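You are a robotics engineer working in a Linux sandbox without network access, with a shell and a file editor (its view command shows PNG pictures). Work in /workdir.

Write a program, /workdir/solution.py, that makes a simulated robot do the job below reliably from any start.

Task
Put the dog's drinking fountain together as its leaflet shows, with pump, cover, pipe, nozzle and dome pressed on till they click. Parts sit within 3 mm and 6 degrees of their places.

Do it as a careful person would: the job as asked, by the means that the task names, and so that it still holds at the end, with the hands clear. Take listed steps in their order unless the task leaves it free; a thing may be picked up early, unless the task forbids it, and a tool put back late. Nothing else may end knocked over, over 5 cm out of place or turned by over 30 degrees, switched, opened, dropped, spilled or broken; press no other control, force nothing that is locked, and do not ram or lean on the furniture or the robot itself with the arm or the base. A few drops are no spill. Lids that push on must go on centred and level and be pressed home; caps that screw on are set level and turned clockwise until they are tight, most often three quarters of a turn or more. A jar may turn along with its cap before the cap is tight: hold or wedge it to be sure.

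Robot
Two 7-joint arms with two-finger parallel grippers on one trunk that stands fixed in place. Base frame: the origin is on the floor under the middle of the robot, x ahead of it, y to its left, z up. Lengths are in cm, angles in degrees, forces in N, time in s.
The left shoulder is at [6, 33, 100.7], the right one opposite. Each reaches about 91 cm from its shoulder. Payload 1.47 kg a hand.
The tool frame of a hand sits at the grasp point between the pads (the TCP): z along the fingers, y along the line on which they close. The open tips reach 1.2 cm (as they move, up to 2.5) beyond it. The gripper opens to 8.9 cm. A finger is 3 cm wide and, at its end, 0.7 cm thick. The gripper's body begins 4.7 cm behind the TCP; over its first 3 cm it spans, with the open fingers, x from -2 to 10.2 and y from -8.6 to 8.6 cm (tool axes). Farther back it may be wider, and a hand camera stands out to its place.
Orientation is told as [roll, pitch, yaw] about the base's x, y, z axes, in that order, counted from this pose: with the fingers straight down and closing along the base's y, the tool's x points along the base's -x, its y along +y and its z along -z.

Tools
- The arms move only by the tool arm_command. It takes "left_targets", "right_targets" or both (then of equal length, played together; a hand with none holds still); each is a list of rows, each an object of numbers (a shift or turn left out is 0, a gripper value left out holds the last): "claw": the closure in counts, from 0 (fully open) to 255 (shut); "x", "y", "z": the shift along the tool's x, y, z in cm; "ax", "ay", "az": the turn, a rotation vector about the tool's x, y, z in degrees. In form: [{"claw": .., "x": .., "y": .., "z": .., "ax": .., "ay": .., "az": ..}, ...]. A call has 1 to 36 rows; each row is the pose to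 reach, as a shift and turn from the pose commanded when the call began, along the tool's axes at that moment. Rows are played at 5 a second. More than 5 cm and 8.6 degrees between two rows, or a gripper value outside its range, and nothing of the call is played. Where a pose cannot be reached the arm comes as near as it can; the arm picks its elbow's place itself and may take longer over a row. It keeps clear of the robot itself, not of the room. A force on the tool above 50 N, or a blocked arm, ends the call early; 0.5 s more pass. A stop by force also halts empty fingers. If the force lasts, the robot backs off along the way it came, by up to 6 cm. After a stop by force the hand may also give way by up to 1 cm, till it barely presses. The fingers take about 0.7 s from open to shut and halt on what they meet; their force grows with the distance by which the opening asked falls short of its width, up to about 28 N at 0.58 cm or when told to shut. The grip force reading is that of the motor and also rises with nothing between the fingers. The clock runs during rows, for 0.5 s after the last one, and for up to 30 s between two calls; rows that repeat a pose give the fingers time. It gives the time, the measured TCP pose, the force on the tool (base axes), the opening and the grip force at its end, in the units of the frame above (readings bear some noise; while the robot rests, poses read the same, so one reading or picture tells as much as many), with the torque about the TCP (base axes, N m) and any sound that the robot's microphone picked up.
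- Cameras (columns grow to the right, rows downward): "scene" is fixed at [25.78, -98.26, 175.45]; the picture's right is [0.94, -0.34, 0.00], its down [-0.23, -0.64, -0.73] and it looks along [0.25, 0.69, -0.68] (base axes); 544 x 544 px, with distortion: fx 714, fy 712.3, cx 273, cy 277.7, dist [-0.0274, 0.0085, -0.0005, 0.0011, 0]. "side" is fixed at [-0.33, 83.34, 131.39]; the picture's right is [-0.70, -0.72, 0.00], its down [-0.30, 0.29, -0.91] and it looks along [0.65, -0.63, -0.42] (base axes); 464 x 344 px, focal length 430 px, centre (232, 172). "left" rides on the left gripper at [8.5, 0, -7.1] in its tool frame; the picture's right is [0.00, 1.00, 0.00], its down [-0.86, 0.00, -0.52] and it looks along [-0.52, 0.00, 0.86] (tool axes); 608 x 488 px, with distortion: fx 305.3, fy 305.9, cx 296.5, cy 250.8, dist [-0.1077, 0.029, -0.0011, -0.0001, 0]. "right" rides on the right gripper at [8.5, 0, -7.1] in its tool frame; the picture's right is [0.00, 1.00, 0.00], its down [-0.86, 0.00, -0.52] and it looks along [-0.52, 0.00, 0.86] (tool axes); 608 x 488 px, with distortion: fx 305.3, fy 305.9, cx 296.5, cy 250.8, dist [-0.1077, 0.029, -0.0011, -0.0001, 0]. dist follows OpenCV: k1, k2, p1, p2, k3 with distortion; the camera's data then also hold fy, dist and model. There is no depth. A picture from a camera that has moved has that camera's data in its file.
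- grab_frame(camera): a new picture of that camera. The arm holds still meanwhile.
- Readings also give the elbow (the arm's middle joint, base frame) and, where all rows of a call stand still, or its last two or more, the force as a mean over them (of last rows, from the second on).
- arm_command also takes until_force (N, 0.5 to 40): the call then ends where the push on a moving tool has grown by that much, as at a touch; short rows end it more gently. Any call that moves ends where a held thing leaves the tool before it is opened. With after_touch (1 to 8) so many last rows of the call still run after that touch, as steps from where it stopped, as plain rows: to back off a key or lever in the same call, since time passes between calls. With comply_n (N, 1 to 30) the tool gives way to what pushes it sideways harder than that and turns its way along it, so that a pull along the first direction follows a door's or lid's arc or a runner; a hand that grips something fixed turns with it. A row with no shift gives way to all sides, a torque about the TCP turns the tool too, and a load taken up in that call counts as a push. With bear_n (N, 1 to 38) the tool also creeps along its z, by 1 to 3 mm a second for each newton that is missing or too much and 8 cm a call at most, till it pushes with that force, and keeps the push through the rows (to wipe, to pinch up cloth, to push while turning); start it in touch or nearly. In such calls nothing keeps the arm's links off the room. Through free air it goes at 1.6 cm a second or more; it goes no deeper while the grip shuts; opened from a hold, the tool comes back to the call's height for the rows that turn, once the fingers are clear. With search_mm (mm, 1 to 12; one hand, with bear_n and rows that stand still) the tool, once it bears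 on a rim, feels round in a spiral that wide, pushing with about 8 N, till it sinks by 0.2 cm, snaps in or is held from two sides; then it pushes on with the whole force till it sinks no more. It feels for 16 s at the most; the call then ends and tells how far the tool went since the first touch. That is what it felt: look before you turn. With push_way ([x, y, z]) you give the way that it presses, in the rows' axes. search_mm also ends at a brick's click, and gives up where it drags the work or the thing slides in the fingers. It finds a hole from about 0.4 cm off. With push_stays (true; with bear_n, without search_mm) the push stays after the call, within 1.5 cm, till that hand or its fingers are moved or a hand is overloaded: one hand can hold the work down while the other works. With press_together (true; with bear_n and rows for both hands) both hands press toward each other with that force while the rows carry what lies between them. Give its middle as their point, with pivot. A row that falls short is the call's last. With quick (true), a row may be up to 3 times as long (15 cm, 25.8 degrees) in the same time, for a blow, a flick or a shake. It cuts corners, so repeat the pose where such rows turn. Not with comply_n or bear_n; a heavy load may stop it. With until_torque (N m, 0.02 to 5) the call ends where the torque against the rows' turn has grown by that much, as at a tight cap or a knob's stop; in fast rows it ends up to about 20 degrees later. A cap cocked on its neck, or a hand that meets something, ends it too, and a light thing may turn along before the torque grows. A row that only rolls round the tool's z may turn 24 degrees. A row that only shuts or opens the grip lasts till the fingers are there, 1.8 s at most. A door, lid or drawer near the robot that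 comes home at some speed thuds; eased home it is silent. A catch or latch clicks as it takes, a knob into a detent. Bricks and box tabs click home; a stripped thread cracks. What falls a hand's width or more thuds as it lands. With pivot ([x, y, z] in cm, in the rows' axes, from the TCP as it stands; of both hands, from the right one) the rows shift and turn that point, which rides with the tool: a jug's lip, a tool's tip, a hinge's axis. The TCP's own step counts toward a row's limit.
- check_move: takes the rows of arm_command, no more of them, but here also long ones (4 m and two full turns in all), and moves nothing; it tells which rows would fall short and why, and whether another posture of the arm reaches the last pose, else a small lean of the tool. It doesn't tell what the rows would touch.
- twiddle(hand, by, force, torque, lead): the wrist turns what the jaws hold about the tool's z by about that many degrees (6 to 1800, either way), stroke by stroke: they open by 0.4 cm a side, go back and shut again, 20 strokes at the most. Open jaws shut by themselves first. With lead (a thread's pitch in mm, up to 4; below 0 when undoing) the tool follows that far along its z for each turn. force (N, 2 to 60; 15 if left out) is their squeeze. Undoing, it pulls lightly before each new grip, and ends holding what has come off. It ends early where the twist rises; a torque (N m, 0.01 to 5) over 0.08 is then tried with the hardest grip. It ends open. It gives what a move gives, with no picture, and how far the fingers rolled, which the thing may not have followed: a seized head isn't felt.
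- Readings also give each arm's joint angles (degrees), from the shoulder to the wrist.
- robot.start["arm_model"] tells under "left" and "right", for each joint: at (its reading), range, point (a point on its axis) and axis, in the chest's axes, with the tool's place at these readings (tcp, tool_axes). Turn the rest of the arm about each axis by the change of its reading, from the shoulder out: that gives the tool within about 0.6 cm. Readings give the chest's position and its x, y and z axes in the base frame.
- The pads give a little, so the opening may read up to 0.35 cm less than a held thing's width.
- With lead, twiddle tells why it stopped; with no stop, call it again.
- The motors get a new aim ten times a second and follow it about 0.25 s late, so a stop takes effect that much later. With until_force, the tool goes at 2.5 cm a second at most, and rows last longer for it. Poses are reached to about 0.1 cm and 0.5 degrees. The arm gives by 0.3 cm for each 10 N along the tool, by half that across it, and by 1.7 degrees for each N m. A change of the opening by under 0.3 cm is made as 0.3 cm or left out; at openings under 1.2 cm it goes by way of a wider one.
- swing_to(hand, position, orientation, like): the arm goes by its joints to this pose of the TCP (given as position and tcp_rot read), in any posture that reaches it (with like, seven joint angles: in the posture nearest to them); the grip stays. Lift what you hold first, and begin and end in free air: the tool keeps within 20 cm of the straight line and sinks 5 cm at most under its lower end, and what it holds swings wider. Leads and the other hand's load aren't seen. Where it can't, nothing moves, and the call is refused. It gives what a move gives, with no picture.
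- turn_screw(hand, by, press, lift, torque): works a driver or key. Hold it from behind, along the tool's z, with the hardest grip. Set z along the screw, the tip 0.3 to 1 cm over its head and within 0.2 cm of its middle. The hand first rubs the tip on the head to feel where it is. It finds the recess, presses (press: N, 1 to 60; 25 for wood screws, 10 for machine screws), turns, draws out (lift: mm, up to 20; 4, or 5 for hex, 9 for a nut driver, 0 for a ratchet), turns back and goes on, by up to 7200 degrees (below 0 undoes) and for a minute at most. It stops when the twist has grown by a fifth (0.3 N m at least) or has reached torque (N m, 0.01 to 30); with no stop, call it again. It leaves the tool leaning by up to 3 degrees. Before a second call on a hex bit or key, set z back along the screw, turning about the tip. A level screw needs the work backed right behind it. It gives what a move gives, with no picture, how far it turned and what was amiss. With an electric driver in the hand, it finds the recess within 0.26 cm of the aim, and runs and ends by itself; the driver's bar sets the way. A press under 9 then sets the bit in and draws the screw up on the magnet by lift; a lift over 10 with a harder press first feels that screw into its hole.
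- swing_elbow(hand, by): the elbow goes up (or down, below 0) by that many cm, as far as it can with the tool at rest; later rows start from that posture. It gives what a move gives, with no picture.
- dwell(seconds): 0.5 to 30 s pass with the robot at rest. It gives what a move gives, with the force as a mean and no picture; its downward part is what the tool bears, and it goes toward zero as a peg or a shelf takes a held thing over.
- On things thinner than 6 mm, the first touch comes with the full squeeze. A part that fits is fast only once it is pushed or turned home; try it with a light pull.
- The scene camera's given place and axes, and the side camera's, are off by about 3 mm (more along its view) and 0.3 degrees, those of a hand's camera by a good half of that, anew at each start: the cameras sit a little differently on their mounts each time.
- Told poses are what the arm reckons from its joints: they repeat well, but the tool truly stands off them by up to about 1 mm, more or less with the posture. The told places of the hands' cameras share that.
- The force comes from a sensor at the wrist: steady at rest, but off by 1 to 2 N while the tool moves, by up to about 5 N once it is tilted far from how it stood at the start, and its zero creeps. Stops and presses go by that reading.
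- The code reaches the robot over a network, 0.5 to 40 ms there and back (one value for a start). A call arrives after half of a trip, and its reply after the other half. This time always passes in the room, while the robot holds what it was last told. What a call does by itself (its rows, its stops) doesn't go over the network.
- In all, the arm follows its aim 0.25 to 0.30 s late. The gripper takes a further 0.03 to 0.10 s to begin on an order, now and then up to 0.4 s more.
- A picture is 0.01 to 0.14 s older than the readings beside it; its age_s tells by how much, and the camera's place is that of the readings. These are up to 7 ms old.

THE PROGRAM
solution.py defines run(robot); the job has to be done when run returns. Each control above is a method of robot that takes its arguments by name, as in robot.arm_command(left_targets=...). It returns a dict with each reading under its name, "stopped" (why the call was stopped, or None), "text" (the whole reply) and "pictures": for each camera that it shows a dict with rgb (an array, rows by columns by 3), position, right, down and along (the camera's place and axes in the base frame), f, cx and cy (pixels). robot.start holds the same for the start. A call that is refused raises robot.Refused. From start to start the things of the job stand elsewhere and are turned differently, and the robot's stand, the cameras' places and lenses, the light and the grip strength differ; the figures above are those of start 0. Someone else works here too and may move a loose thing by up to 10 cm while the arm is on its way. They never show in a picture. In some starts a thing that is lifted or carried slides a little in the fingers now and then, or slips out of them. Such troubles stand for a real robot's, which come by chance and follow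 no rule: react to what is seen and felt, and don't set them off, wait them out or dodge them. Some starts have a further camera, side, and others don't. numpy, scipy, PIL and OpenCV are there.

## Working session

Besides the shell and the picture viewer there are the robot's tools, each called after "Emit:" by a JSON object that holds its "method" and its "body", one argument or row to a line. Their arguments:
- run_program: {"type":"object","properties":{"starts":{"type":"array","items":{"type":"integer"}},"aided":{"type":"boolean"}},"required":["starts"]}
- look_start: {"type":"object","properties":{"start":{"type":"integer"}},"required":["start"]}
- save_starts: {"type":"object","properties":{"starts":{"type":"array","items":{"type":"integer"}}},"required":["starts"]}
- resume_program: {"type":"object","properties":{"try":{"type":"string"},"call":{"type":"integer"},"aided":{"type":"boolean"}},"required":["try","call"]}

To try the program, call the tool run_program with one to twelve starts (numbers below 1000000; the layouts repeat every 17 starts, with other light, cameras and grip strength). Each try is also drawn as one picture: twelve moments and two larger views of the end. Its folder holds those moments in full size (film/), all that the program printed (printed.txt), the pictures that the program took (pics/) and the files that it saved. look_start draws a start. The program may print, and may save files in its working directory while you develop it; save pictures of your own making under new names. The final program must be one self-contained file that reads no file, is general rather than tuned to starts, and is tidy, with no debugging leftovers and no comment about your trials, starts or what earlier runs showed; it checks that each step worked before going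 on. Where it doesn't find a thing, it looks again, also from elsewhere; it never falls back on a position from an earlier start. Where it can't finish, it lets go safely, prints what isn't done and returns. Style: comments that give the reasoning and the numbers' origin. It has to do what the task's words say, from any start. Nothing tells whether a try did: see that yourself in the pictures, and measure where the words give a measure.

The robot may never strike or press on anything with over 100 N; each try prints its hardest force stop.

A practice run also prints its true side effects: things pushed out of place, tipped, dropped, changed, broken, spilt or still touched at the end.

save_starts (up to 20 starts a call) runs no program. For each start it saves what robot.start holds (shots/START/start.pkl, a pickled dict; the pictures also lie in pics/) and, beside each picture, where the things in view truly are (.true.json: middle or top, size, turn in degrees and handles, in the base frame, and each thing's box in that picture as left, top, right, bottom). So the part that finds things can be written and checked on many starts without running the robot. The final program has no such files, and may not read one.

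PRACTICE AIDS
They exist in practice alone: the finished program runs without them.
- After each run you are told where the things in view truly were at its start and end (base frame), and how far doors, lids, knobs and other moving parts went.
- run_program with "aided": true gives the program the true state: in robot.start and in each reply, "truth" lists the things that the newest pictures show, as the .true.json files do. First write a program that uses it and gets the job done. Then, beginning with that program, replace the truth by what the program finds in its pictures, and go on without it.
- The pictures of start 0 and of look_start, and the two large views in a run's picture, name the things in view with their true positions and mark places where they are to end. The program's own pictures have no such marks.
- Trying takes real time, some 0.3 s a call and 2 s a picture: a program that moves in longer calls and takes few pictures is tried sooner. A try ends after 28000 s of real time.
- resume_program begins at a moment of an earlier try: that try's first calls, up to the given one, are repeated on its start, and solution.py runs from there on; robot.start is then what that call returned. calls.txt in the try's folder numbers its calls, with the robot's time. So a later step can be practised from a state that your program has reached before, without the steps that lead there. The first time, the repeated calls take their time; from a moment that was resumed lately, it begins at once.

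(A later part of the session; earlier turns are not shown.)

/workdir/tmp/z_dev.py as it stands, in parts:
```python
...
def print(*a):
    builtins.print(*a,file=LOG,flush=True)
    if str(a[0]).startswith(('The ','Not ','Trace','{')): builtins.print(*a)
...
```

Emit:
{"method": "run_program", "body": {
  "starts": [165,166,167,168,169,170,171,172,173,174,175,176]
}}

```text
start 165: the program ran to its end; ended at 960 s after 615 calls; force stops 1, the hardest at 50 N; side effects: none; picture: runs/033_start165/film.png
truly, at the start (base frame, cm): fountain basin middle [70.9, -4.5, 77.1], turned -91.0 degrees; impeller middle [50.2, 29.8, 75.3], turned 63.0 degrees; foam sleeve middle [59.1, -32.2, 75.7], turned -125.0 degrees; slotted tower middle [73.3, 35.7, 78.0], turned -21.0 degrees; filter holder middle [74.0, 19.2, 75.5], turned -30.0 degrees; charcoal filter middle [50.7, -21.5, 74.9], turned 149.0 degrees; charcoal filter middle [77.8, -46.9, 74.9], turned 160.0 degrees; steel drinking plate middle [85.4, -34.3, 75.2], turned 0.0 degrees; pump middle [50.8, 12.9, 75.6], turned -100.0 degrees; pump cover middle [65.6, -19.7, 75.6], turned -168.0 degrees; riser pipe middle [59.9, 20.5, 79.1], turned -85.0 degrees; nozzle middle [65.8, 40.5, 75.3], turned -91.0 degrees; splash dome middle [52.3, 39.6, 75.0], turned 70.0 degrees; peg stand middle [59.9, 20.5, 75.9], turned -85.0 degrees
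truly, at the end (base frame, cm): fountain basin middle [70.9, -4.5, 77.1], turned -91.0 degrees; impeller middle [70.9, -4.5, 77.5], turned -96.0 degrees; foam sleeve middle [70.9, -4.5, 77.3], turned -78.0 degrees; slotted tower middle [70.8, -4.6, 78.6], turned -51.0 degrees; filter holder middle [70.8, -4.5, 83.3], turned -45.0 degrees; charcoal filter middle [72.7, -2.5, 83.7], turned -44.0 degrees; charcoal filter middle [68.9, -6.7, 83.7], turned 138.0 degrees; steel drinking plate middle [70.8, -4.6, 85.2], turned 29.0 degrees; pump middle [70.9, -4.5, 76.2], turned -115.0 degrees; pump cover middle [70.9, -4.5, 78.8], turned -168.0 degrees; riser pipe middle [70.9, -4.5, 83.5], turned -102.0 degrees; nozzle middle [70.9, -4.6, 88.2], turned 149.0 degrees; splash dome middle [70.9, -4.6, 89.9], turned 26.0 degrees
The impeller: stopped in row 4 (left hand): the held thing left the tool; the commanded pose is now the measured one.
The impeller: it has to be taken in another way.
The impeller: it has to be taken in another way.
The fountain is put together.

start 166: the program ran to its end; ended at 698 s after 491 calls; force stops 0; side effects: none; picture: runs/033_start166/film.png
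truly, at the start (base frame, cm): fountain basin middle [68.5, -1.3, 77.1], turned -81.0 degrees; impeller middle [47.3, 16.3, 76.1], turned 27.0 degrees; foam sleeve middle [61.8, -31.6, 75.7], turned -166.0 degrees; slotted tower middle [50.7, 2.9, 78.0], turned 27.0 degrees; filter holder middle [66.4, 36.3, 75.5], turned 45.0 degrees; charcoal filter middle [59.4, -19.6, 74.9], turned 174.0 degrees; charcoal filter middle [56.9, -47.0, 74.9], turned -164.0 degrees; steel drinking plate middle [79.3, -33.2, 75.2], turned 11.0 degrees; pump middle [52.2, -6.1, 75.6], turned -50.0 degrees; pump cover middle [46.9, -30.7, 75.6], turned -172.0 degrees; riser pipe middle [50.0, 24.6, 79.1], turned -87.0 degrees; nozzle middle [47.6, -13.0, 75.3], turned 95.0 degrees; splash dome middle [85.7, -5.8, 75.0], turned -33.0 degrees; peg stand middle [50.0, 24.6, 75.9], turned -87.0 degrees
truly, at the end (base frame, cm): fountain basin middle [68.5, -1.3, 77.1], turned -81.0 degrees; impeller middle [68.5, -1.2, 77.5], turned -3.0 degrees; foam sleeve middle [68.6, -1.3, 77.3], turned -148.0 degrees; slotted tower middle [68.5, -1.2, 78.6], turned 12.0 degrees; filter holder middle [68.5, -1.2, 83.3], turned -1.0 degrees; charcoal filter middle [68.3, -3.9, 83.7], turned 178.0 degrees; charcoal filter middle [68.4, 1.6, 83.7], turned -1.0 degrees; steel drinking plate middle [68.5, -1.2, 85.2], turned 42.0 degrees; pump middle [68.5, -1.3, 76.2], turned -79.0 degrees; pump cover middle [68.5, -1.3, 78.8], turned -144.0 degrees; riser pipe middle [68.5, -1.3, 83.5], turned -103.0 degrees; nozzle middle [68.5, -1.3, 88.2], turned -150.0 degrees; splash dome middle [68.5, -1.3, 89.9], turned -18.0 degrees
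The pump cover: the pump cover is no longer where it was.
The fountain is put together.

start 167: the program ran to its end; ended at 788 s after 529 calls; force stops 0; side effects: none; picture: runs/033_start167/film.png
truly, at the start (base frame, cm): fountain basin middle [63.7, 4.6, 77.1], turned -87.0 degrees; impeller middle [74.0, 27.5, 75.3], turned -161.0 degrees; foam sleeve middle [49.9, -35.1, 75.7], turned -30.0 degrees; slotted tower middle [65.9, 23.4, 78.0], turned 162.0 degrees; filter holder middle [59.1, 49.4, 75.5], turned 18.0 degrees; charcoal filter middle [80.6, 10.7, 74.9], turned -111.0 degrees; charcoal filter middle [61.9, -35.2, 74.9], turned -164.0 degrees; steel drinking plate middle [74.2, -18.9, 75.2], turned 82.0 degrees; pump middle [48.4, -8.1, 75.6], turned 180.0 degrees; pump cover middle [50.9, -26.1, 75.6], turned -13.0 degrees; riser pipe middle [52.5, 29.4, 79.1], turned -75.0 degrees; nozzle middle [74.3, 32.3, 75.3], turned 77.0 degrees; splash dome middle [83.0, 36.0, 75.0], turned -116.0 degrees; peg stand middle [52.5, 29.4, 75.9], turned -75.0 degrees
truly, at the end (base frame, cm): fountain basin middle [63.7, 4.6, 77.1], turned -87.0 degrees; foam sleeve middle [63.7, 4.6, 77.3], turned 3.0 degrees; slotted tower middle [63.7, 4.6, 78.6], turned 147.0 degrees; filter holder middle [63.7, 4.5, 83.3], turned -29.0 degrees; charcoal filter middle [65.1, 7.0, 83.7], turned -29.0 degrees; charcoal filter middle [62.5, 2.0, 83.7], turned 151.0 degrees; steel drinking plate middle [63.7, 4.5, 85.2], turned 100.0 degrees; pump middle [63.7, 4.6, 76.2], turned -166.0 degrees; pump cover middle [63.7, 4.6, 78.8], turned 2.0 degrees; riser pipe middle [63.7, 4.6, 83.5], turned -105.0 degrees; nozzle middle [63.7,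 4.6, 88.2], turned -149.0 degrees; splash dome middle [63.7, 4.6, 89.9], turned -145.0 degrees; peg stand middle [52.5, 29.4, 75.9], turned -75.0 degrees
The fountain is put together.

start 168: the program ran to its end; ended at 705 s after 478 calls; force stops 0; side effects: none; picture: runs/033_start168/film.png
truly, at the start (base frame, cm): fountain basin middle [64.6, 7.6, 77.1], turned -92.0 degrees; impeller middle [82.7, 20.3, 75.3], turned 123.0 degrees; foam sleeve middle [48.5, -34.5, 75.7], turned -117.0 degrees; slotted tower middle [62.9, 23.8, 78.0], turned -93.0 degrees; filter holder middle [68.0, 35.4, 75.5], turned 176.0 degrees; charcoal filter middle [53.7, -21.4, 74.9], turned -171.0 degrees; charcoal filter middle [63.7, -33.2, 74.9], turned -9.0 degrees; steel drinking plate middle [73.3, -13.1, 75.2], turned 108.0 degrees; pump middle [50.0, 13.5, 75.6], turned 129.0 degrees; pump cover middle [58.6, -11.5, 75.6], turned 124.0 degrees; riser pipe middle [51.3, 32.6, 79.1], turned -83.0 degrees; nozzle middle [58.1, 32.1, 75.3], turned -2.0 degrees; splash dome middle [75.9, 24.3, 75.0], turned 117.0 degrees; peg stand middle [51.3, 32.6, 75.9], turned -83.0 degrees
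truly, at the end (base frame, cm): fountain basin middle [64.6, 7.6, 77.1], turned -92.0 degrees; impeller middle [64.6, 7.6, 77.5], turned 105.0 degrees; foam sleeve middle [64.6, 7.5, 77.3], turned -93.0 degrees; slotted tower middle [64.6, 7.6, 78.6], turned -109.0 degrees; filter holder middle [64.6, 7.6, 83.3], turned 151.0 degrees; charcoal filter middle [66.1, 10.1, 83.7], turned -30.0 degrees; charcoal filter middle [63.1, 5.3, 83.7], turned 149.0 degrees; steel drinking plate middle [64.7, 7.6, 85.2], turned 123.0 degrees; pump middle [64.6, 7.6, 76.2], turned 130.0 degrees; pump cover middle [64.6, 7.6, 78.8], turned 138.0 degrees; riser pipe middle [64.6, 7.6, 83.5], turned -111.0 degrees; nozzle middle [64.6, 7.6, 88.2], turned 150.0 degrees; splash dome middle [64.6, 7.6, 89.9], turned 88.0 degrees; peg stand middle [51.3, 32.6, 75.9], turned -83.0 degrees
The fountain is put together.

start 169: the program ran to its end; ended at 654 s after 465 calls; force stops 0; side effects: none; picture: runs/033_start169/film.png
truly, at the start (base frame, cm): fountain basin middle [65.0, 17.0, 77.1], turned -90.0 degrees; impeller middle [72.0, 35.3, 75.3], turned 106.0 degrees; foam sleeve middle [53.2, -19.0, 75.7], turned 28.0 degrees; slotted tower middle [49.6, 21.1, 78.0], turned -101.0 degrees; filter holder middle [67.7, 57.5, 75.5], turned 148.0 degrees; charcoal filter middle [54.1, -3.3, 74.9], turned -12.0 degrees; charcoal filter middle [57.3, -30.5, 74.9], turned -163.0 degrees; steel drinking plate middle [70.3, -10.7, 75.2], turned 88.0 degrees; pump middle [81.1, 7.4, 75.6], turned 111.0 degrees; pump cover middle [48.1, -11.4, 75.6], turned 78.0 degrees; riser pipe middle [51.7, 44.9, 79.1], turned -98.0 degrees; nozzle middle [51.2, 29.8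, 75.3], turned 36.0 degrees; splash dome middle [81.8, 28.9, 75.0], turned 143.0 degrees; peg stand middle [51.7, 44.9, 75.9], turned -98.0 degrees
truly, at the end (base frame, cm): fountain basin middle [65.0, 17.0, 77.1], turned -90.0 degrees; impeller middle [65.0, 16.9, 77.5], turned 87.0 degrees; foam sleeve middle [65.1, 17.0, 77.3], turned 58.0 degrees; slotted tower middle [65.1, 17.0, 78.6], turned -101.0 degrees; filter holder middle [65.1, 17.0, 83.3], turned 134.0 degrees; charcoal filter middle [67.3, 18.9, 83.7], turned -47.0 degrees; charcoal filter middle [63.1, 15.0, 83.7], turned 134.0 degrees; steel drinking plate middle [65.1, 17.0, 85.2], turned 101.0 degrees; pump middle [65.0, 17.0, 76.2], turned 116.0 degrees; pump cover middle [65.0, 17.0, 78.8], turned 108.0 degrees; riser pipe middle [65.0, 17.0, 83.5], turned -126.0 degrees; nozzle middle [65.0, 17.0, 88.2], turned 165.0 degrees; splash dome middle [65.0, 17.0, 89.9], turned 128.0 degrees; peg stand middle [51.7, 44.9, 75.9], turned -98.0 degrees
The fountain is put together.

start 170: the program ran to its end; ended at 807 s after 534 calls; force stops 0; side effects: none; picture: runs/033_start170/film.png
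truly, at the start (base frame, cm): fountain basin middle [76.1, 12.1, 77.1], turned 78.0 degrees; impeller middle [63.3, 34.9, 75.3], turned -136.0 degrees; foam sleeve middle [72.9, -30.5, 75.7], turned -67.0 degrees; slotted tower middle [53.6, 17.7, 78.0], turned -70.0 degrees; filter holder middle [74.3, 50.6, 75.5], turned 152.0 degrees; charcoal filter middle [60.8, -37.5, 74.9], turned 88.0 degrees; charcoal filter middle [50.6, -34.6, 74.9], turned -17.0 degrees; steel drinking plate middle [75.8, -16.2, 75.2], turned -45.0 degrees; pump middle [50.7, -5.6, 75.6], turned 8.0 degrees; pump cover middle [55.3, -14.5, 75.6], turned -63.0 degrees; riser pipe middle [52.1, 35.9, 79.1], turned -72.0 degrees; nozzle middle [60.8, 5.7, 75.3], turned -100.0 degrees; splash dome middle [73.8, 37.0, 75.0], turned 61.0 degrees; peg stand middle [52.1, 35.9, 75.9], turned -72.0 degrees
truly, at the end (base frame, cm): fountain basin middle [76.1, 12.1, 77.1], turned 78.0 degrees; impeller middle [76.1, 12.1, 77.5], turned -149.0 degrees; foam sleeve middle [76.2, 12.1, 77.3], turned -29.0 degrees; slotted tower middle [76.1, 12.1, 78.6], turned -70.0 degrees; filter holder middle [76.1, 12.1, 83.3], turned 135.0 degrees; charcoal filter middle [78.0, 14.1, 83.7], turned -45.0 degrees; charcoal filter middle [74.1, 10.2, 83.7], turned 136.0 degrees; steel drinking plate middle [76.1, 12.1, 85.2], turned -15.0 degrees; pump middle [76.1, 12.1, 76.2], turned 38.0 degrees; pump cover middle [76.1, 12.1, 78.8], turned -32.0 degrees; riser pipe middle [76.1, 12.1, 83.5], turned -86.0 degrees; nozzle middle [76.1, 12.1, 88.2], turned 165.0 degrees; splash dome middle [76.1, 12.1, 89.9], turned 46.0 degrees; peg stand middle [52.1, 35.9, 75.9], turned -72.0 degrees
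The steel plate: there is no way to put it down as it is held.
The fountain is put together.

start 171: the program ran to its end; ended at 907 s after 557 calls; force stops 0; side effects: none; picture: runs/033_start171/film.png
truly, at the start (base frame, cm): fountain basin middle [70.6, 4.2, 77.1], turned -98.0 degrees; impeller middle [77.5, 25.2, 75.3], turned 27.0 degrees; foam sleeve middle [52.3, -35.1, 75.7], turned 165.0 degrees; slotted tower middle [53.8, 5.7, 78.0], turned 15.0 degrees; filter holder middle [67.0, 24.4, 75.5], turned 169.0 degrees; charcoal filter middle [57.1, -16.2, 74.9], turned -35.0 degrees; charcoal filter middle [72.9, -42.3, 74.9], turned -17.0 degrees; steel drinking plate middle [87.0, -23.3, 75.2], turned 127.0 degrees; pump middle [69.5, -32.6, 75.6], turned -136.0 degrees; pump cover middle [60.0, -29.9, 75.6], turned -50.0 degrees; riser pipe middle [53.7, 23.9, 79.1], turned -91.0 degrees; nozzle middle [62.4, 35.2, 75.3], turned 173.0 degrees; splash dome middle [81.4, 42.7, 75.0], turned 124.0 degrees; peg stand middle [53.7, 23.9, 75.9], turned -91.0 degrees
truly, at the end (base frame, cm): fountain basin middle [70.6, 4.2, 77.1], turned -98.0 degrees; impeller middle [70.7, 4.1, 77.5], turned 4.0 degrees; foam sleeve middle [70.6, 4.2, 77.3], turned -163.0 degrees; slotted tower middle [70.6, 4.2, 78.6], turned 15.0 degrees; filter holder middle [70.6, 4.2, 83.3], turned 150.0 degrees; charcoal filter middle [72.1, 6.6, 83.7], turned -30.0 degrees; charcoal filter middle [69.2, 1.8, 83.7], turned 149.0 degrees; steel drinking plate middle [70.6, 4.2, 85.2], turned 156.0 degrees; pump middle [70.6, 4.2, 76.2], turned -37.0 degrees; pump cover middle [70.6, 4.2, 78.8], turned -21.0 degrees; riser pipe middle [70.6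, 4.2, 83.5], turned -105.0 degrees; nozzle middle [70.6, 4.2, 88.2], turned 98.0 degrees; splash dome middle [70.6, 4.2, 89.9], turned 94.0 degrees
The pump: stopped in row 4 (right hand): the held thing left the tool; the commanded pose is now the measured one.
The pump: it has to be taken in another way.
The fountain is put together.

start 172: the program ran to its end; ended at 800 s after 518 calls; force stops 2, the hardest at 50 N; side effects: none; picture: runs/033_start172/film.png
truly, at the start (base frame, cm): fountain basin middle [70.6, 6.5, 77.1], turned -9.0 degrees; impeller middle [53.9, 6.0, 75.3], turned -154.0 degrees; foam sleeve middle [50.9, -21.2, 75.7], turned 32.0 degrees; slotted tower middle [84.2, 28.8, 78.0], turned -155.0 degrees; filter holder middle [68.0, 46.9, 75.5], turned 157.0 degrees; charcoal filter middle [61.4, -13.7, 74.9], turned 97.0 degrees; charcoal filter middle [59.2, -37.7, 74.9], turned -101.0 degrees; steel drinking plate middle [76.1, -14.5, 75.2], turned 74.0 degrees; pump middle [79.6, -30.0, 75.6], turned 47.0 degrees; pump cover middle [48.4, -4.3, 75.6], turned 135.0 degrees; riser pipe middle [49.4, 30.2, 79.1], turned -83.0 degrees; nozzle middle [62.2, 26.6, 75.3], turned 169.0 degrees; splash dome middle [61.9, 34.5, 75.0], turned 161.0 degrees; peg stand middle [49.4, 30.2, 75.9], turned -83.0 degrees
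truly, at the end (base frame, cm): fountain basin middle [70.6, 6.5, 77.1], turned -9.0 degrees; impeller middle [70.7, 6.6, 77.5], turned -137.0 degrees; foam sleeve middle [70.6, 6.5, 77.3], turned 73.0 degrees; slotted tower middle [70.6, 6.5, 78.6], turned -169.0 degrees; filter holder middle [70.6, 6.5, 83.3], turned 138.0 degrees; charcoal filter middle [72.5, 8.6, 83.7], turned -42.0 degrees; charcoal filter middle [68.6, 4.5, 83.7], turned 138.0 degrees; steel drinking plate middle [70.7, 6.5, 85.2], turned 89.0 degrees; pump middle [70.6, 6.5, 76.2], turned 76.0 degrees; pump cover middle [70.6, 6.5, 78.8], turned 164.0 degrees; riser pipe middle [70.6, 6.5, 83.5], turned -97.0 degrees; nozzle middle [70.6, 6.5, 88.2], turned 91.0 degrees; splash dome middle [70.6, 6.5, 89.9], turned 147.0 degrees; peg stand middle [49.4, 30.2, 75.9], turned -83.0 degrees
The fountain is put together.

start 173: the program ran to its end; ended at 709 s after 483 calls; force stops 0; side effects: none; picture: runs/033_start173/film.png
truly, at the start (base frame, cm): fountain basin middle [66.1, 1.5, 77.1], turned -94.0 degrees; impeller middle [56.7, 38.1, 75.3], turned -91.0 degrees; foam sleeve middle [54.4, -37.3, 75.7], turned -69.0 degrees; slotted tower middle [62.8, 24.0, 78.0], turned 59.0 degrees; filter holder middle [84.1, 39.8, 75.5], turned 146.0 degrees; charcoal filter middle [60.0, -21.6, 74.9], turned -70.0 degrees; charcoal filter middle [64.4, -43.5, 74.9], turned 89.0 degrees; steel drinking plate middle [74.9, -25.3, 75.2], turned 169.0 degrees; pump middle [51.9, -14.4, 75.6], turned 4.0 degrees; pump cover middle [44.4, -0.7, 75.6], turned 30.0 degrees; riser pipe middle [48.7, 20.0, 79.1], turned -93.0 degrees; nozzle middle [53.5, 44.4, 75.3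], turned 18.0 degrees; splash dome middle [91.3, 21.1, 75.0], turned 153.0 degrees; peg stand middle [48.7, 20.0, 75.9], turned -93.0 degrees
truly, at the end (base frame, cm): fountain basin middle [66.1, 1.5, 77.1], turned -94.0 degrees; impeller middle [66.1, 1.4, 77.5], turned -123.0 degrees; foam sleeve middle [66.1, 1.5, 77.3], turned -42.0 degrees; slotted tower middle [66.1, 1.5, 78.6], turned 46.0 degrees; filter holder middle [66.1, 1.5, 83.3], turned 120.0 degrees; charcoal filter middle [68.5, 3.0, 83.7], turned -59.0 degrees; charcoal filter middle [63.8, 0.0, 83.7], turned 120.0 degrees; steel drinking plate middle [66.1, 1.5, 85.2], turned 154.0 degrees; pump middle [66.1, 1.5, 76.2], turned 22.0 degrees; pump cover middle [66.1, 1.5, 78.8], turned 46.0 degrees; riser pipe middle [66.1, 1.5, 83.5], turned -108.0 degrees; nozzle middle [66.1, 1.5, 88.2], turned 150.0 degrees; splash dome middle [66.1, 1.5, 89.9], turned 139.0 degrees
The fountain is put together.

start 174: the program ran to its end; ended at 821 s after 535 calls; force stops 0; side effects: none; picture: runs/033_start174/film.png
truly, at the start (base frame, cm): fountain basin middle [67.1, 6.7, 77.1], turned 90.0 degrees; impeller middle [58.4, 20.8, 75.3], turned 150.0 degrees; foam sleeve middle [64.1, -8.1, 75.7], turned -95.0 degrees; slotted tower middle [71.1, 25.2, 78.0], turned 97.0 degrees; filter holder middle [74.6, 45.0, 75.5], turned 57.0 degrees; charcoal filter middle [53.3, -23.7, 74.9], turned 16.0 degrees; charcoal filter middle [50.2, -34.6, 74.9], turned 3.0 degrees; steel drinking plate middle [77.3, -19.9, 75.2], turned 111.0 degrees; pump middle [48.9, -10.7, 75.6], turned 74.0 degrees; pump cover middle [49.5, 19.8, 75.6], turned 164.0 degrees; riser pipe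 middle [50.4, 33.5, 79.1], turned -82.0 degrees; nozzle middle [80.5, 32.5, 75.3], turned -83.0 degrees; splash dome middle [82.9, 24.2, 75.0], turned -67.0 degrees; peg stand middle [50.4, 33.5, 75.9], turned -82.0 degrees
truly, at the end (base frame, cm): fountain basin middle [67.1, 6.7, 77.1], turned 90.0 degrees; impeller middle [67.0, 6.7, 77.5], turned 138.0 degrees; foam sleeve middle [67.1, 6.7, 77.3], turned -127.0 degrees; slotted tower middle [67.0, 6.7, 78.6], turned 67.0 degrees; filter holder middle [67.0, 6.7, 83.3], turned -3.0 degrees; charcoal filter middle [67.2, 9.5, 83.7], turned -4.0 degrees; charcoal filter middle [66.9, 3.8, 83.7], turned 177.0 degrees; steel drinking plate middle [67.1, 6.7, 85.2], turned 126.0 degrees; pump middle [67.1, 6.7, 76.2], turned 90.0 degrees; pump cover middle [67.1, 6.7, 78.8], turned 150.0 degrees; riser pipe middle [67.1, 6.7, 83.5], turned -110.0 degrees; nozzle middle [67.1, 6.7, 88.2], turned -144.0 degrees; splash dome middle [67.1, 6.7, 89.9], turned -82.0 degrees; peg stand middle [50.4, 33.5, 75.9], turned -82.0 degrees
The nozzle: the hand met something on its way down.
The nozzle: the hand met something on its way down.
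The nozzle: the hand met something on its way down.
The fountain is put together.

start 175: the program ran to its end; ended at 766 s after 496 calls; force stops 0; side effects: none; picture: runs/033_start175/film.png
truly, at the start (base frame, cm): fountain basin middle [68.5, 9.2, 77.1], turned -5.0 degrees; impeller middle [53.2, 25.7, 76.1], turned -9.0 degrees; foam sleeve middle [51.8, -30.8, 75.7], turned 167.0 degrees; slotted tower middle [67.5, 26.7, 78.0], turned 171.0 degrees; filter holder middle [71.0, 42.3, 75.5], turned -166.0 degrees; charcoal filter middle [45.4, 10.1, 74.9], turned 60.0 degrees; charcoal filter middle [62.3, -23.0, 74.9], turned 52.0 degrees; steel drinking plate middle [80.7, -20.2, 75.2], turned 108.0 degrees; pump middle [72.3, -35.2, 75.6], turned -68.0 degrees; pump cover middle [57.5, -10.6, 75.6], turned -165.0 degrees; riser pipe middle [53.8, 32.1, 79.1], turned -75.0 degrees; nozzle middle [63.2, 28.4, 75.3], turned 89.0 degrees; splash dome middle [84.0, 31.5, 75.0], turned -93.0 degrees; peg stand middle [53.8, 32.1, 75.9], turned -75.0 degrees
truly, at the end (base frame, cm): fountain basin middle [68.5, 9.2, 77.1], turned -5.0 degrees; impeller middle [68.6, 9.2, 77.5], turned 30.0 degrees; foam sleeve middle [68.5, 9.2, 77.3], turned -146.0 degrees; slotted tower middle [68.5, 9.2, 78.6], turned 155.0 degrees; filter holder middle [68.5, 9.2, 83.3], turned 164.0 degrees; charcoal filter middle [69.2, 11.8, 83.7], turned -16.0 degrees; charcoal filter middle [67.7, 6.6, 83.7], turned 164.0 degrees; steel drinking plate middle [68.5, 9.2, 85.2], turned 123.0 degrees; pump middle [68.5, 9.2, 76.2], turned -38.0 degrees; pump cover middle [68.5, 9.2, 78.8], turned -134.0 degrees; riser pipe middle [68.5, 9.2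, 83.5], turned -90.0 degrees; nozzle middle [68.5, 9.2, 88.2], turned -142.0 degrees; splash dome middle [68.5, 9.2, 89.9], turned -108.0 degrees; peg stand middle [53.9, 32.1, 75.9], turned -75.0 degrees
The pump: the pump is no longer where it was.
The fountain is put together.

start 176: the program ran to its end; ended at 793 s after 530 calls; force stops 0; side effects: none; picture: runs/033_start176/film.png
truly, at the start (base frame, cm): fountain basin middle [66.6, 0.9, 77.1], turned -170.0 degrees; impeller middle [55.8, 40.1, 75.3], turned -156.0 degrees; foam sleeve middle [61.4, -25.2, 75.7], turned 108.0 degrees; slotted tower middle [61.2, 25.0, 78.0], turned -171.0 degrees; filter holder middle [77.5, 40.0, 75.5], turned -116.0 degrees; charcoal filter middle [47.0, -4.4, 74.9], turned 135.0 degrees; charcoal filter middle [52.9, -37.5, 74.9], turned 7.0 degrees; steel drinking plate middle [75.7, -24.0, 75.2], turned 30.0 degrees; pump middle [52.4, -24.1, 75.6], turned -127.0 degrees; pump cover middle [63.6, -40.0, 75.6], turned -133.0 degrees; riser pipe middle [49.4, 24.9, 79.1], turned -89.0 degrees; nozzle middle [82.5, 13.5, 75.3], turned 33.0 degrees; splash dome middle [73.5, 26.6, 75.0], turned -80.0 degrees; peg stand middle [49.4, 24.9, 75.9], turned -89.0 degrees
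truly, at the end (base frame, cm): fountain basin middle [66.6, 0.9, 77.1], turned -170.0 degrees; impeller middle [66.6, 0.8, 77.5], turned 164.0 degrees; foam sleeve middle [66.6, 0.9, 77.3], turned 123.0 degrees; slotted tower middle [66.5, 0.9, 78.6], turned 179.0 degrees; filter holder middle [66.6, 0.9, 83.3], turned -176.0 degrees; charcoal filter middle [66.6, -1.8, 83.7], turned 4.0 degrees; charcoal filter middle [66.2, 3.8, 83.7], turned 7.0 degrees; steel drinking plate middle [66.6, 0.9, 85.2], turned 59.0 degrees; pump middle [66.6, 0.9, 76.2], turned -113.0 degrees; pump cover middle [66.6, 0.9, 78.8], turned -103.0 degrees; riser pipe middle [66.6, 0.9, 83.5], turned -104.0 degrees; nozzle middle [66.6, 0.9, 88.2], turned -139.0 degrees; splash dome middle [66.6, 0.9, 89.9], turned -110.0 degrees
The charcoal filter: stopped in row 8 (left hand): the held thing left the tool; the commanded pose is now the measured one.
The fountain is put together.
```

```bash
cd /workdir && cmp solution.py tmp/solution_11c.py && echo same && wc -l solution.py && ls runs | grep ^033 && cat runs/033_start176/printed.txt | tail -60
```

```text
same
1988 solution.py
033_start165
033_start166
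033_start167
033_start168
033_start169
033_start170
033_start171
033_start172
033_start173
033_start174
033_start175
033_start176
The charcoal filter: stopped in row 8 (left hand): the held thing left the tool; the commanded pose is now the measured one.
The fountain is put together.
```

View /workdir/runs/033_start176/film.png

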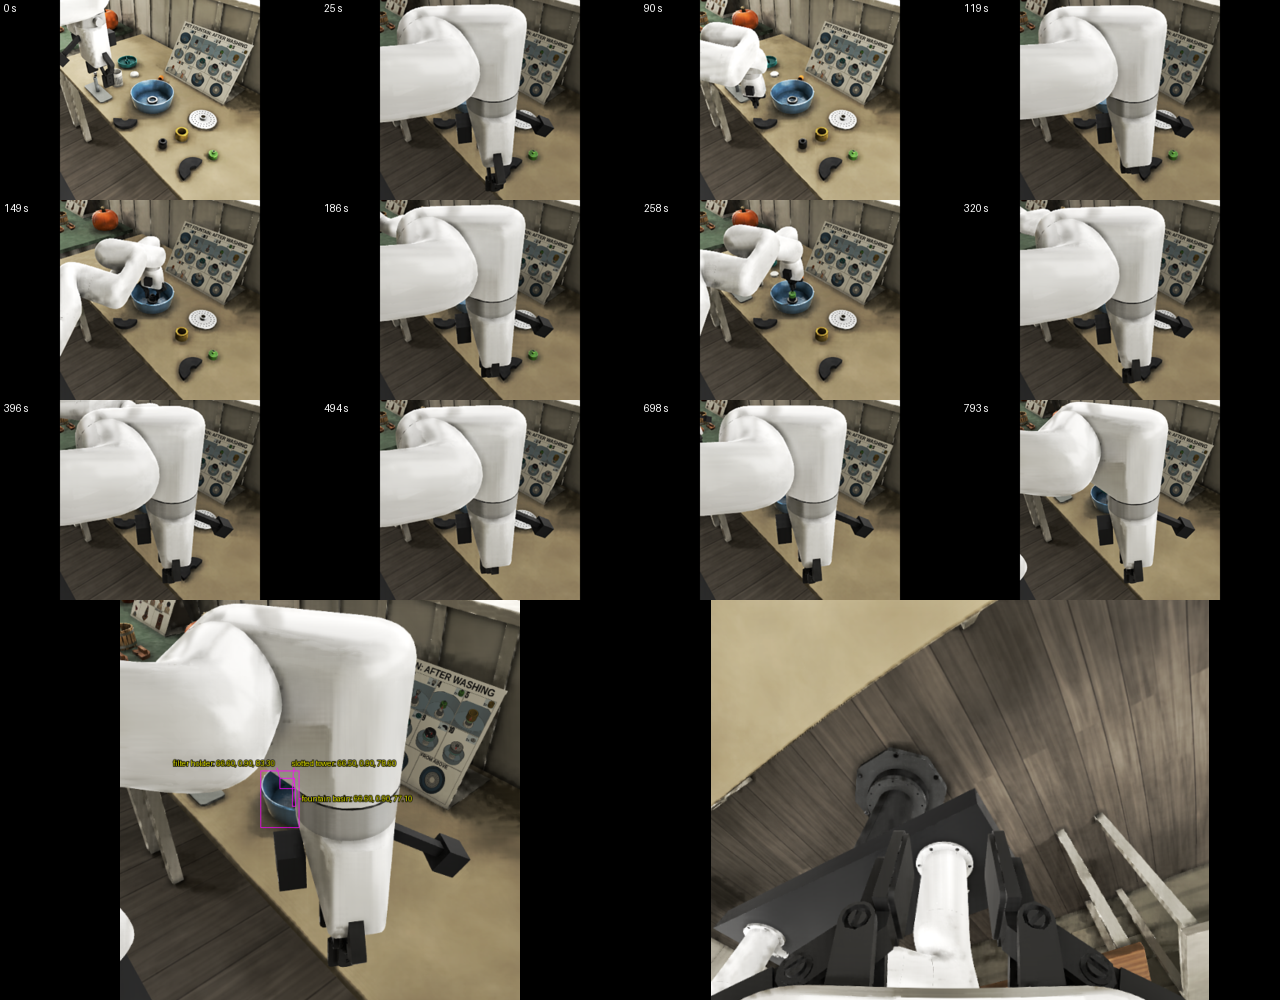

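```bash
cd /workdir && ls runs/033_start176 && ls runs/033_start176/pics | grep png | wc -l && ls runs/033_start176/pics | grep png | tr '\n' ' ' && cat tmp/m2.py && cat tmp/m.py && grep -n -i "left the tool" runs/033_start176/calls.txt | head
```

```text
calls.txt
film
film.png
pics
printed.txt
solution.py
73
000_left.png 000_right.png 000_scene.png 000_side.png 007_left.png 009_left.png 012_left.png 016_right.png 018_right.png 021_right.png 025_left.png 062_right.png 066_right.png 073_right.png 077_right.png 112_left.png 116_left.png 122_left.png 126_left.png 149_right.png 153_right.png 159_right.png 163_right.png 190_right.png 193_right.png 199_right.png 203_right.png 227_left.png 231_left.png 237_left.png 240_left.png 270_left.png 273_left.png 279_left.png 283_left.png 303_left.png 306_left.png 312_left.png 316_left.png 340_right.png 343_right.png 349_right.png 353_right.png 356_right.png 376_left.png 379_left.png 388_left.png 394_right.png 396_right.png 399_right.png 402_right.png 409_right.png 417_right.png 420_right.png 423_right.png 429_right.png 433_right.png 436_right.png 454_right.png 458_right.png 464_right.png 467_right.png 491_left.png 494_left.png 500_left.png 512_right.png 515_right.png 521_right.png 524_right.png 543_left.png 546_left.png 552_left.png 555_left.png import sys,cv2,numpy as np,glob,os,json
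ims=[]
for spec in sys.argv[1:]:
    run,a,b=spec.split(':'); F=sorted([f for f in glob.glob(f'/workdir/runs/{run}/pics/*.png') if not os.path.basename(f).startswith('000')],key=lambda f:int(os.path.basename(f).split('_')[0]))
    for k in range(int(a),int(b)):
        im=cv2.resize(cv2.imread(F[k]),None,fx=.42,fy=.42,interpolation=cv2.INTER_AREA); cv2.putText(im,f'{run[-3:]} {k} {os.path.basename(F[k])[:5]}',(3,14),0,.5,(0,0,255),1); ims.append(im)
while len(ims)%6: ims.append(ims[0]*0)
cv2.imwrite('/workdir/tmp/o.png',np.vstack([np.hstack(ims[i:i+6]) for i in range(0,len(ims),6)]))
import sys,cv2,numpy as np,glob
run=sys.argv[1]; ims=[]
for n in sys.argv[2:]:
    f=glob.glob(f'/workdir/runs/{run}/pics/{int(n):03d}_*.png')[0]
    im=cv2.imread(f)[130:450,140:460]; im=cv2.resize(im,None,fx=1.4,fy=1.4,interpolation=cv2.INTER_CUBIC)
    cv2.putText(im,n,(5,20),0,.7,(0,255,255),2); ims.append(im)
while len(ims)%3: ims.append(ims[0]*0)
cv2.imwrite('/workdir/tmp/o.png',np.vstack([np.hstack(ims[i:i+3]) for i in range(0,len(ims),3)]))
```

```bash
cd /workdir && for s in 165 166 167 168 169 170 171 172 173 174 175 176; do echo "== $s"; cat runs/033_start$s/printed.txt; done
```

```text
== 165
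The impeller: stopped in row 4 (left hand): the held thing left the tool; the commanded pose is now the measured one.
The impeller: it has to be taken in another way.
The impeller: it has to be taken in another way.
The fountain is put together.
== 166
The pump cover: the pump cover is no longer where it was.
The fountain is put together.
== 167
The fountain is put together.
== 168
The fountain is put together.
== 169
The fountain is put together.
== 170
The steel plate: there is no way to put it down as it is held.
The fountain is put together.
== 171
The pump: stopped in row 4 (right hand): the held thing left the tool; the commanded pose is now the measured one.
The pump: it has to be taken in another way.
The fountain is put together.
== 172
The fountain is put together.
== 173
The fountain is put together.
== 174
The nozzle: the hand met something on its way down.
The nozzle: the hand met something on its way down.
The nozzle: the hand met something on its way down.
The fountain is put together.
== 175
The pump: the pump is no longer where it was.
The fountain is put together.
== 176
The charcoal filter: stopped in row 8 (left hand): the held thing left the tool; the commanded pose is now the measured one.
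The fountain is put together.
```

```bash
cd /workdir && python3 tmp/m2.py 033_start176:39:69 && echo ok
```

```text
ok
```

View /workdir/tmp/o.png

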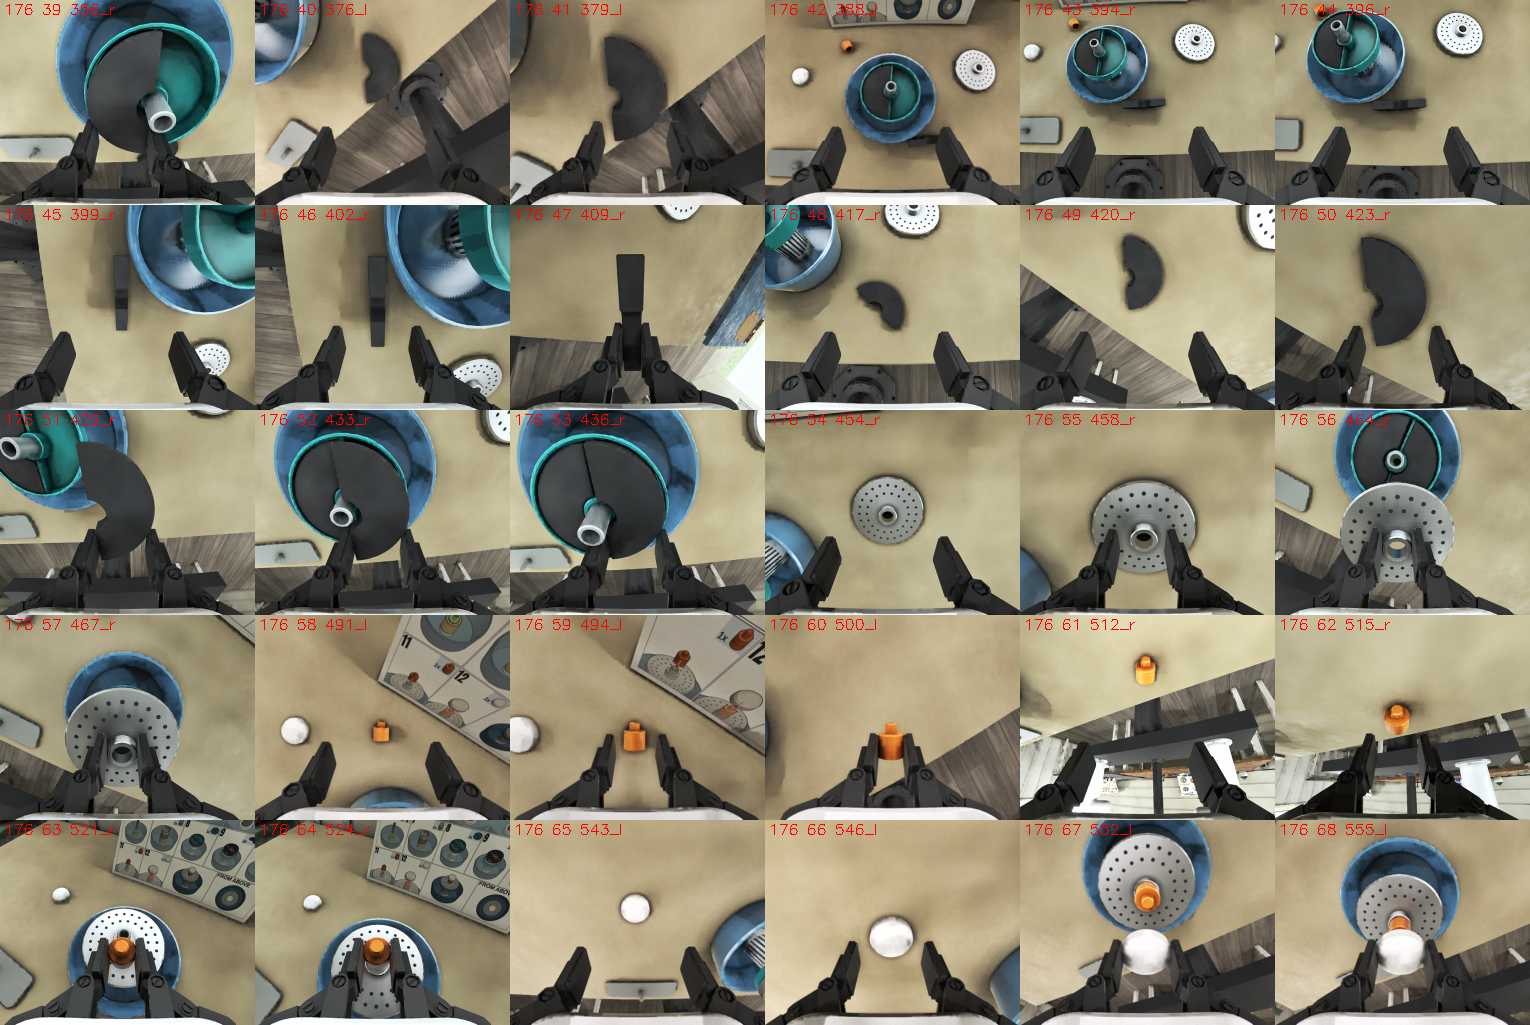

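```bash
cd /workdir && head -c 1500 runs/033_start172/calls.txt; echo; for s in 165 172 174; do echo "== $s"; grep -n -i -E "force|stop" runs/033_start$s/calls.txt | cut -c1-220 | head -70; done
```

```text
1 5.2 s arm_command
2 8.2 s arm_command
3 13.3 s arm_command
4 15.5 s arm_command
5 15.5 s grab_frame
6 18.1 s arm_command
7 18.2 s grab_frame
8 20.7 s arm_command
9 20.7 s grab_frame
10 25.9 s arm_command
11 28.3 s arm_command
12 28.4 s grab_frame
13 30.9 s arm_command
14 31.0 s grab_frame
15 33.5 s arm_command
16 33.5 s grab_frame
17 67.5 s arm_command
18 71.9 s arm_command
19 71.9 s grab_frame
20 77.4 s arm_command
21 77.5 s check_move
22 78.4 s arm_command
23 79.8 s arm_command
24 84.8 s arm_command
25 86.2 s arm_command
26 90.4 s arm_command
27 92.8 s arm_command
28 93.6 s arm_command
29 94.4 s arm_command
30 95.2 s arm_command
31 96.0 s arm_command
32 101.2 s arm_command
33 103.0 s arm_command
34 103.1 s check_move
35 104.0 s arm_command
36 105.6 s arm_command
37 109.8 s arm_command
38 114.0 s arm_command
39 116.3 s arm_command
40 117.1 s arm_command
41 117.9 s arm_command
42 118.7 s arm_command
43 124.5 s arm_command
44 124.6 s check_move
45 125.5 s arm_command
46 126.9 s arm_command
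47 131.7 s arm_command
48 131.8 s grab_frame
49 133.2 s arm_command
50 136.5 s arm_command
51 136.6 s grab_frame
52 138.5 s arm_command
53 140.1 s arm_command
54 141.5 s arm_command
55 141.6 s check_move
56 145.3 s arm_command
57 145.3 s grab_frame
58 147.0 s arm_command
59 149.6 s arm_command
60 149.7 s grab_frame
61 151.0 s arm_command
62 152.5 s arm_command
63 153.3 s arm_command
64 154.1 s arm_command
65 154.9 s arm_command
66 155.7 s arm_command
67 156.5 s arm_command
68 157.5 s arm_c
== 165
== 172
== 174
```

View /workdir/runs/033_start176/pics/464_right.png

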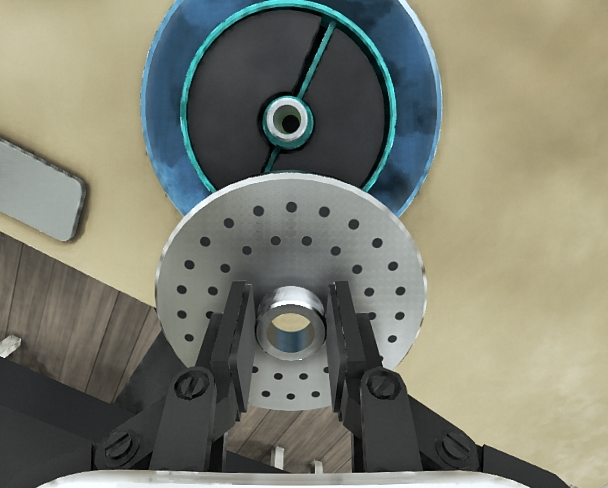

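```bash
cd /workdir && n=$(ls runs/033_start174/pics | grep png | grep -v ^000 | wc -l); echo $n; python3 tmp/m2.py 033_start174:$((n-30)):$n && cp tmp/o.png tmp/o174.png
python3 - <<'E'
import cv2,numpy as np,glob,os
ims=[]
for s in range(165,177):
    F=sorted(glob.glob(f'/workdir/runs/033_start{s}/film/*'))
    if s==165: print([os.path.basename(f) for f in F])
    im=cv2.imread(f'/workdir/runs/033_start{s}/film.png')[600:1000]
    im=cv2.resize(im,None,fx=.6,fy=.6,interpolation=cv2.INTER_AREA)
    cv2.putText(im,str(s),(3,20),0,.7,(0,255,255),2); ims.append(im)
cv2.imwrite('/workdir/tmp/ends.png',np.vstack([np.hstack(ims[i:i+2]) for i in range(0,12,2)]))
E
```

```text
71
['00_0s.png', '01_25s.png', '02_90s.png', '03_120s.png', '04_167s.png', '05_223s.png', '06_327s.png', '07_406s.png', '08_561s.png', '09_696s.png', '10_904s.png', '11_960s.png']
```

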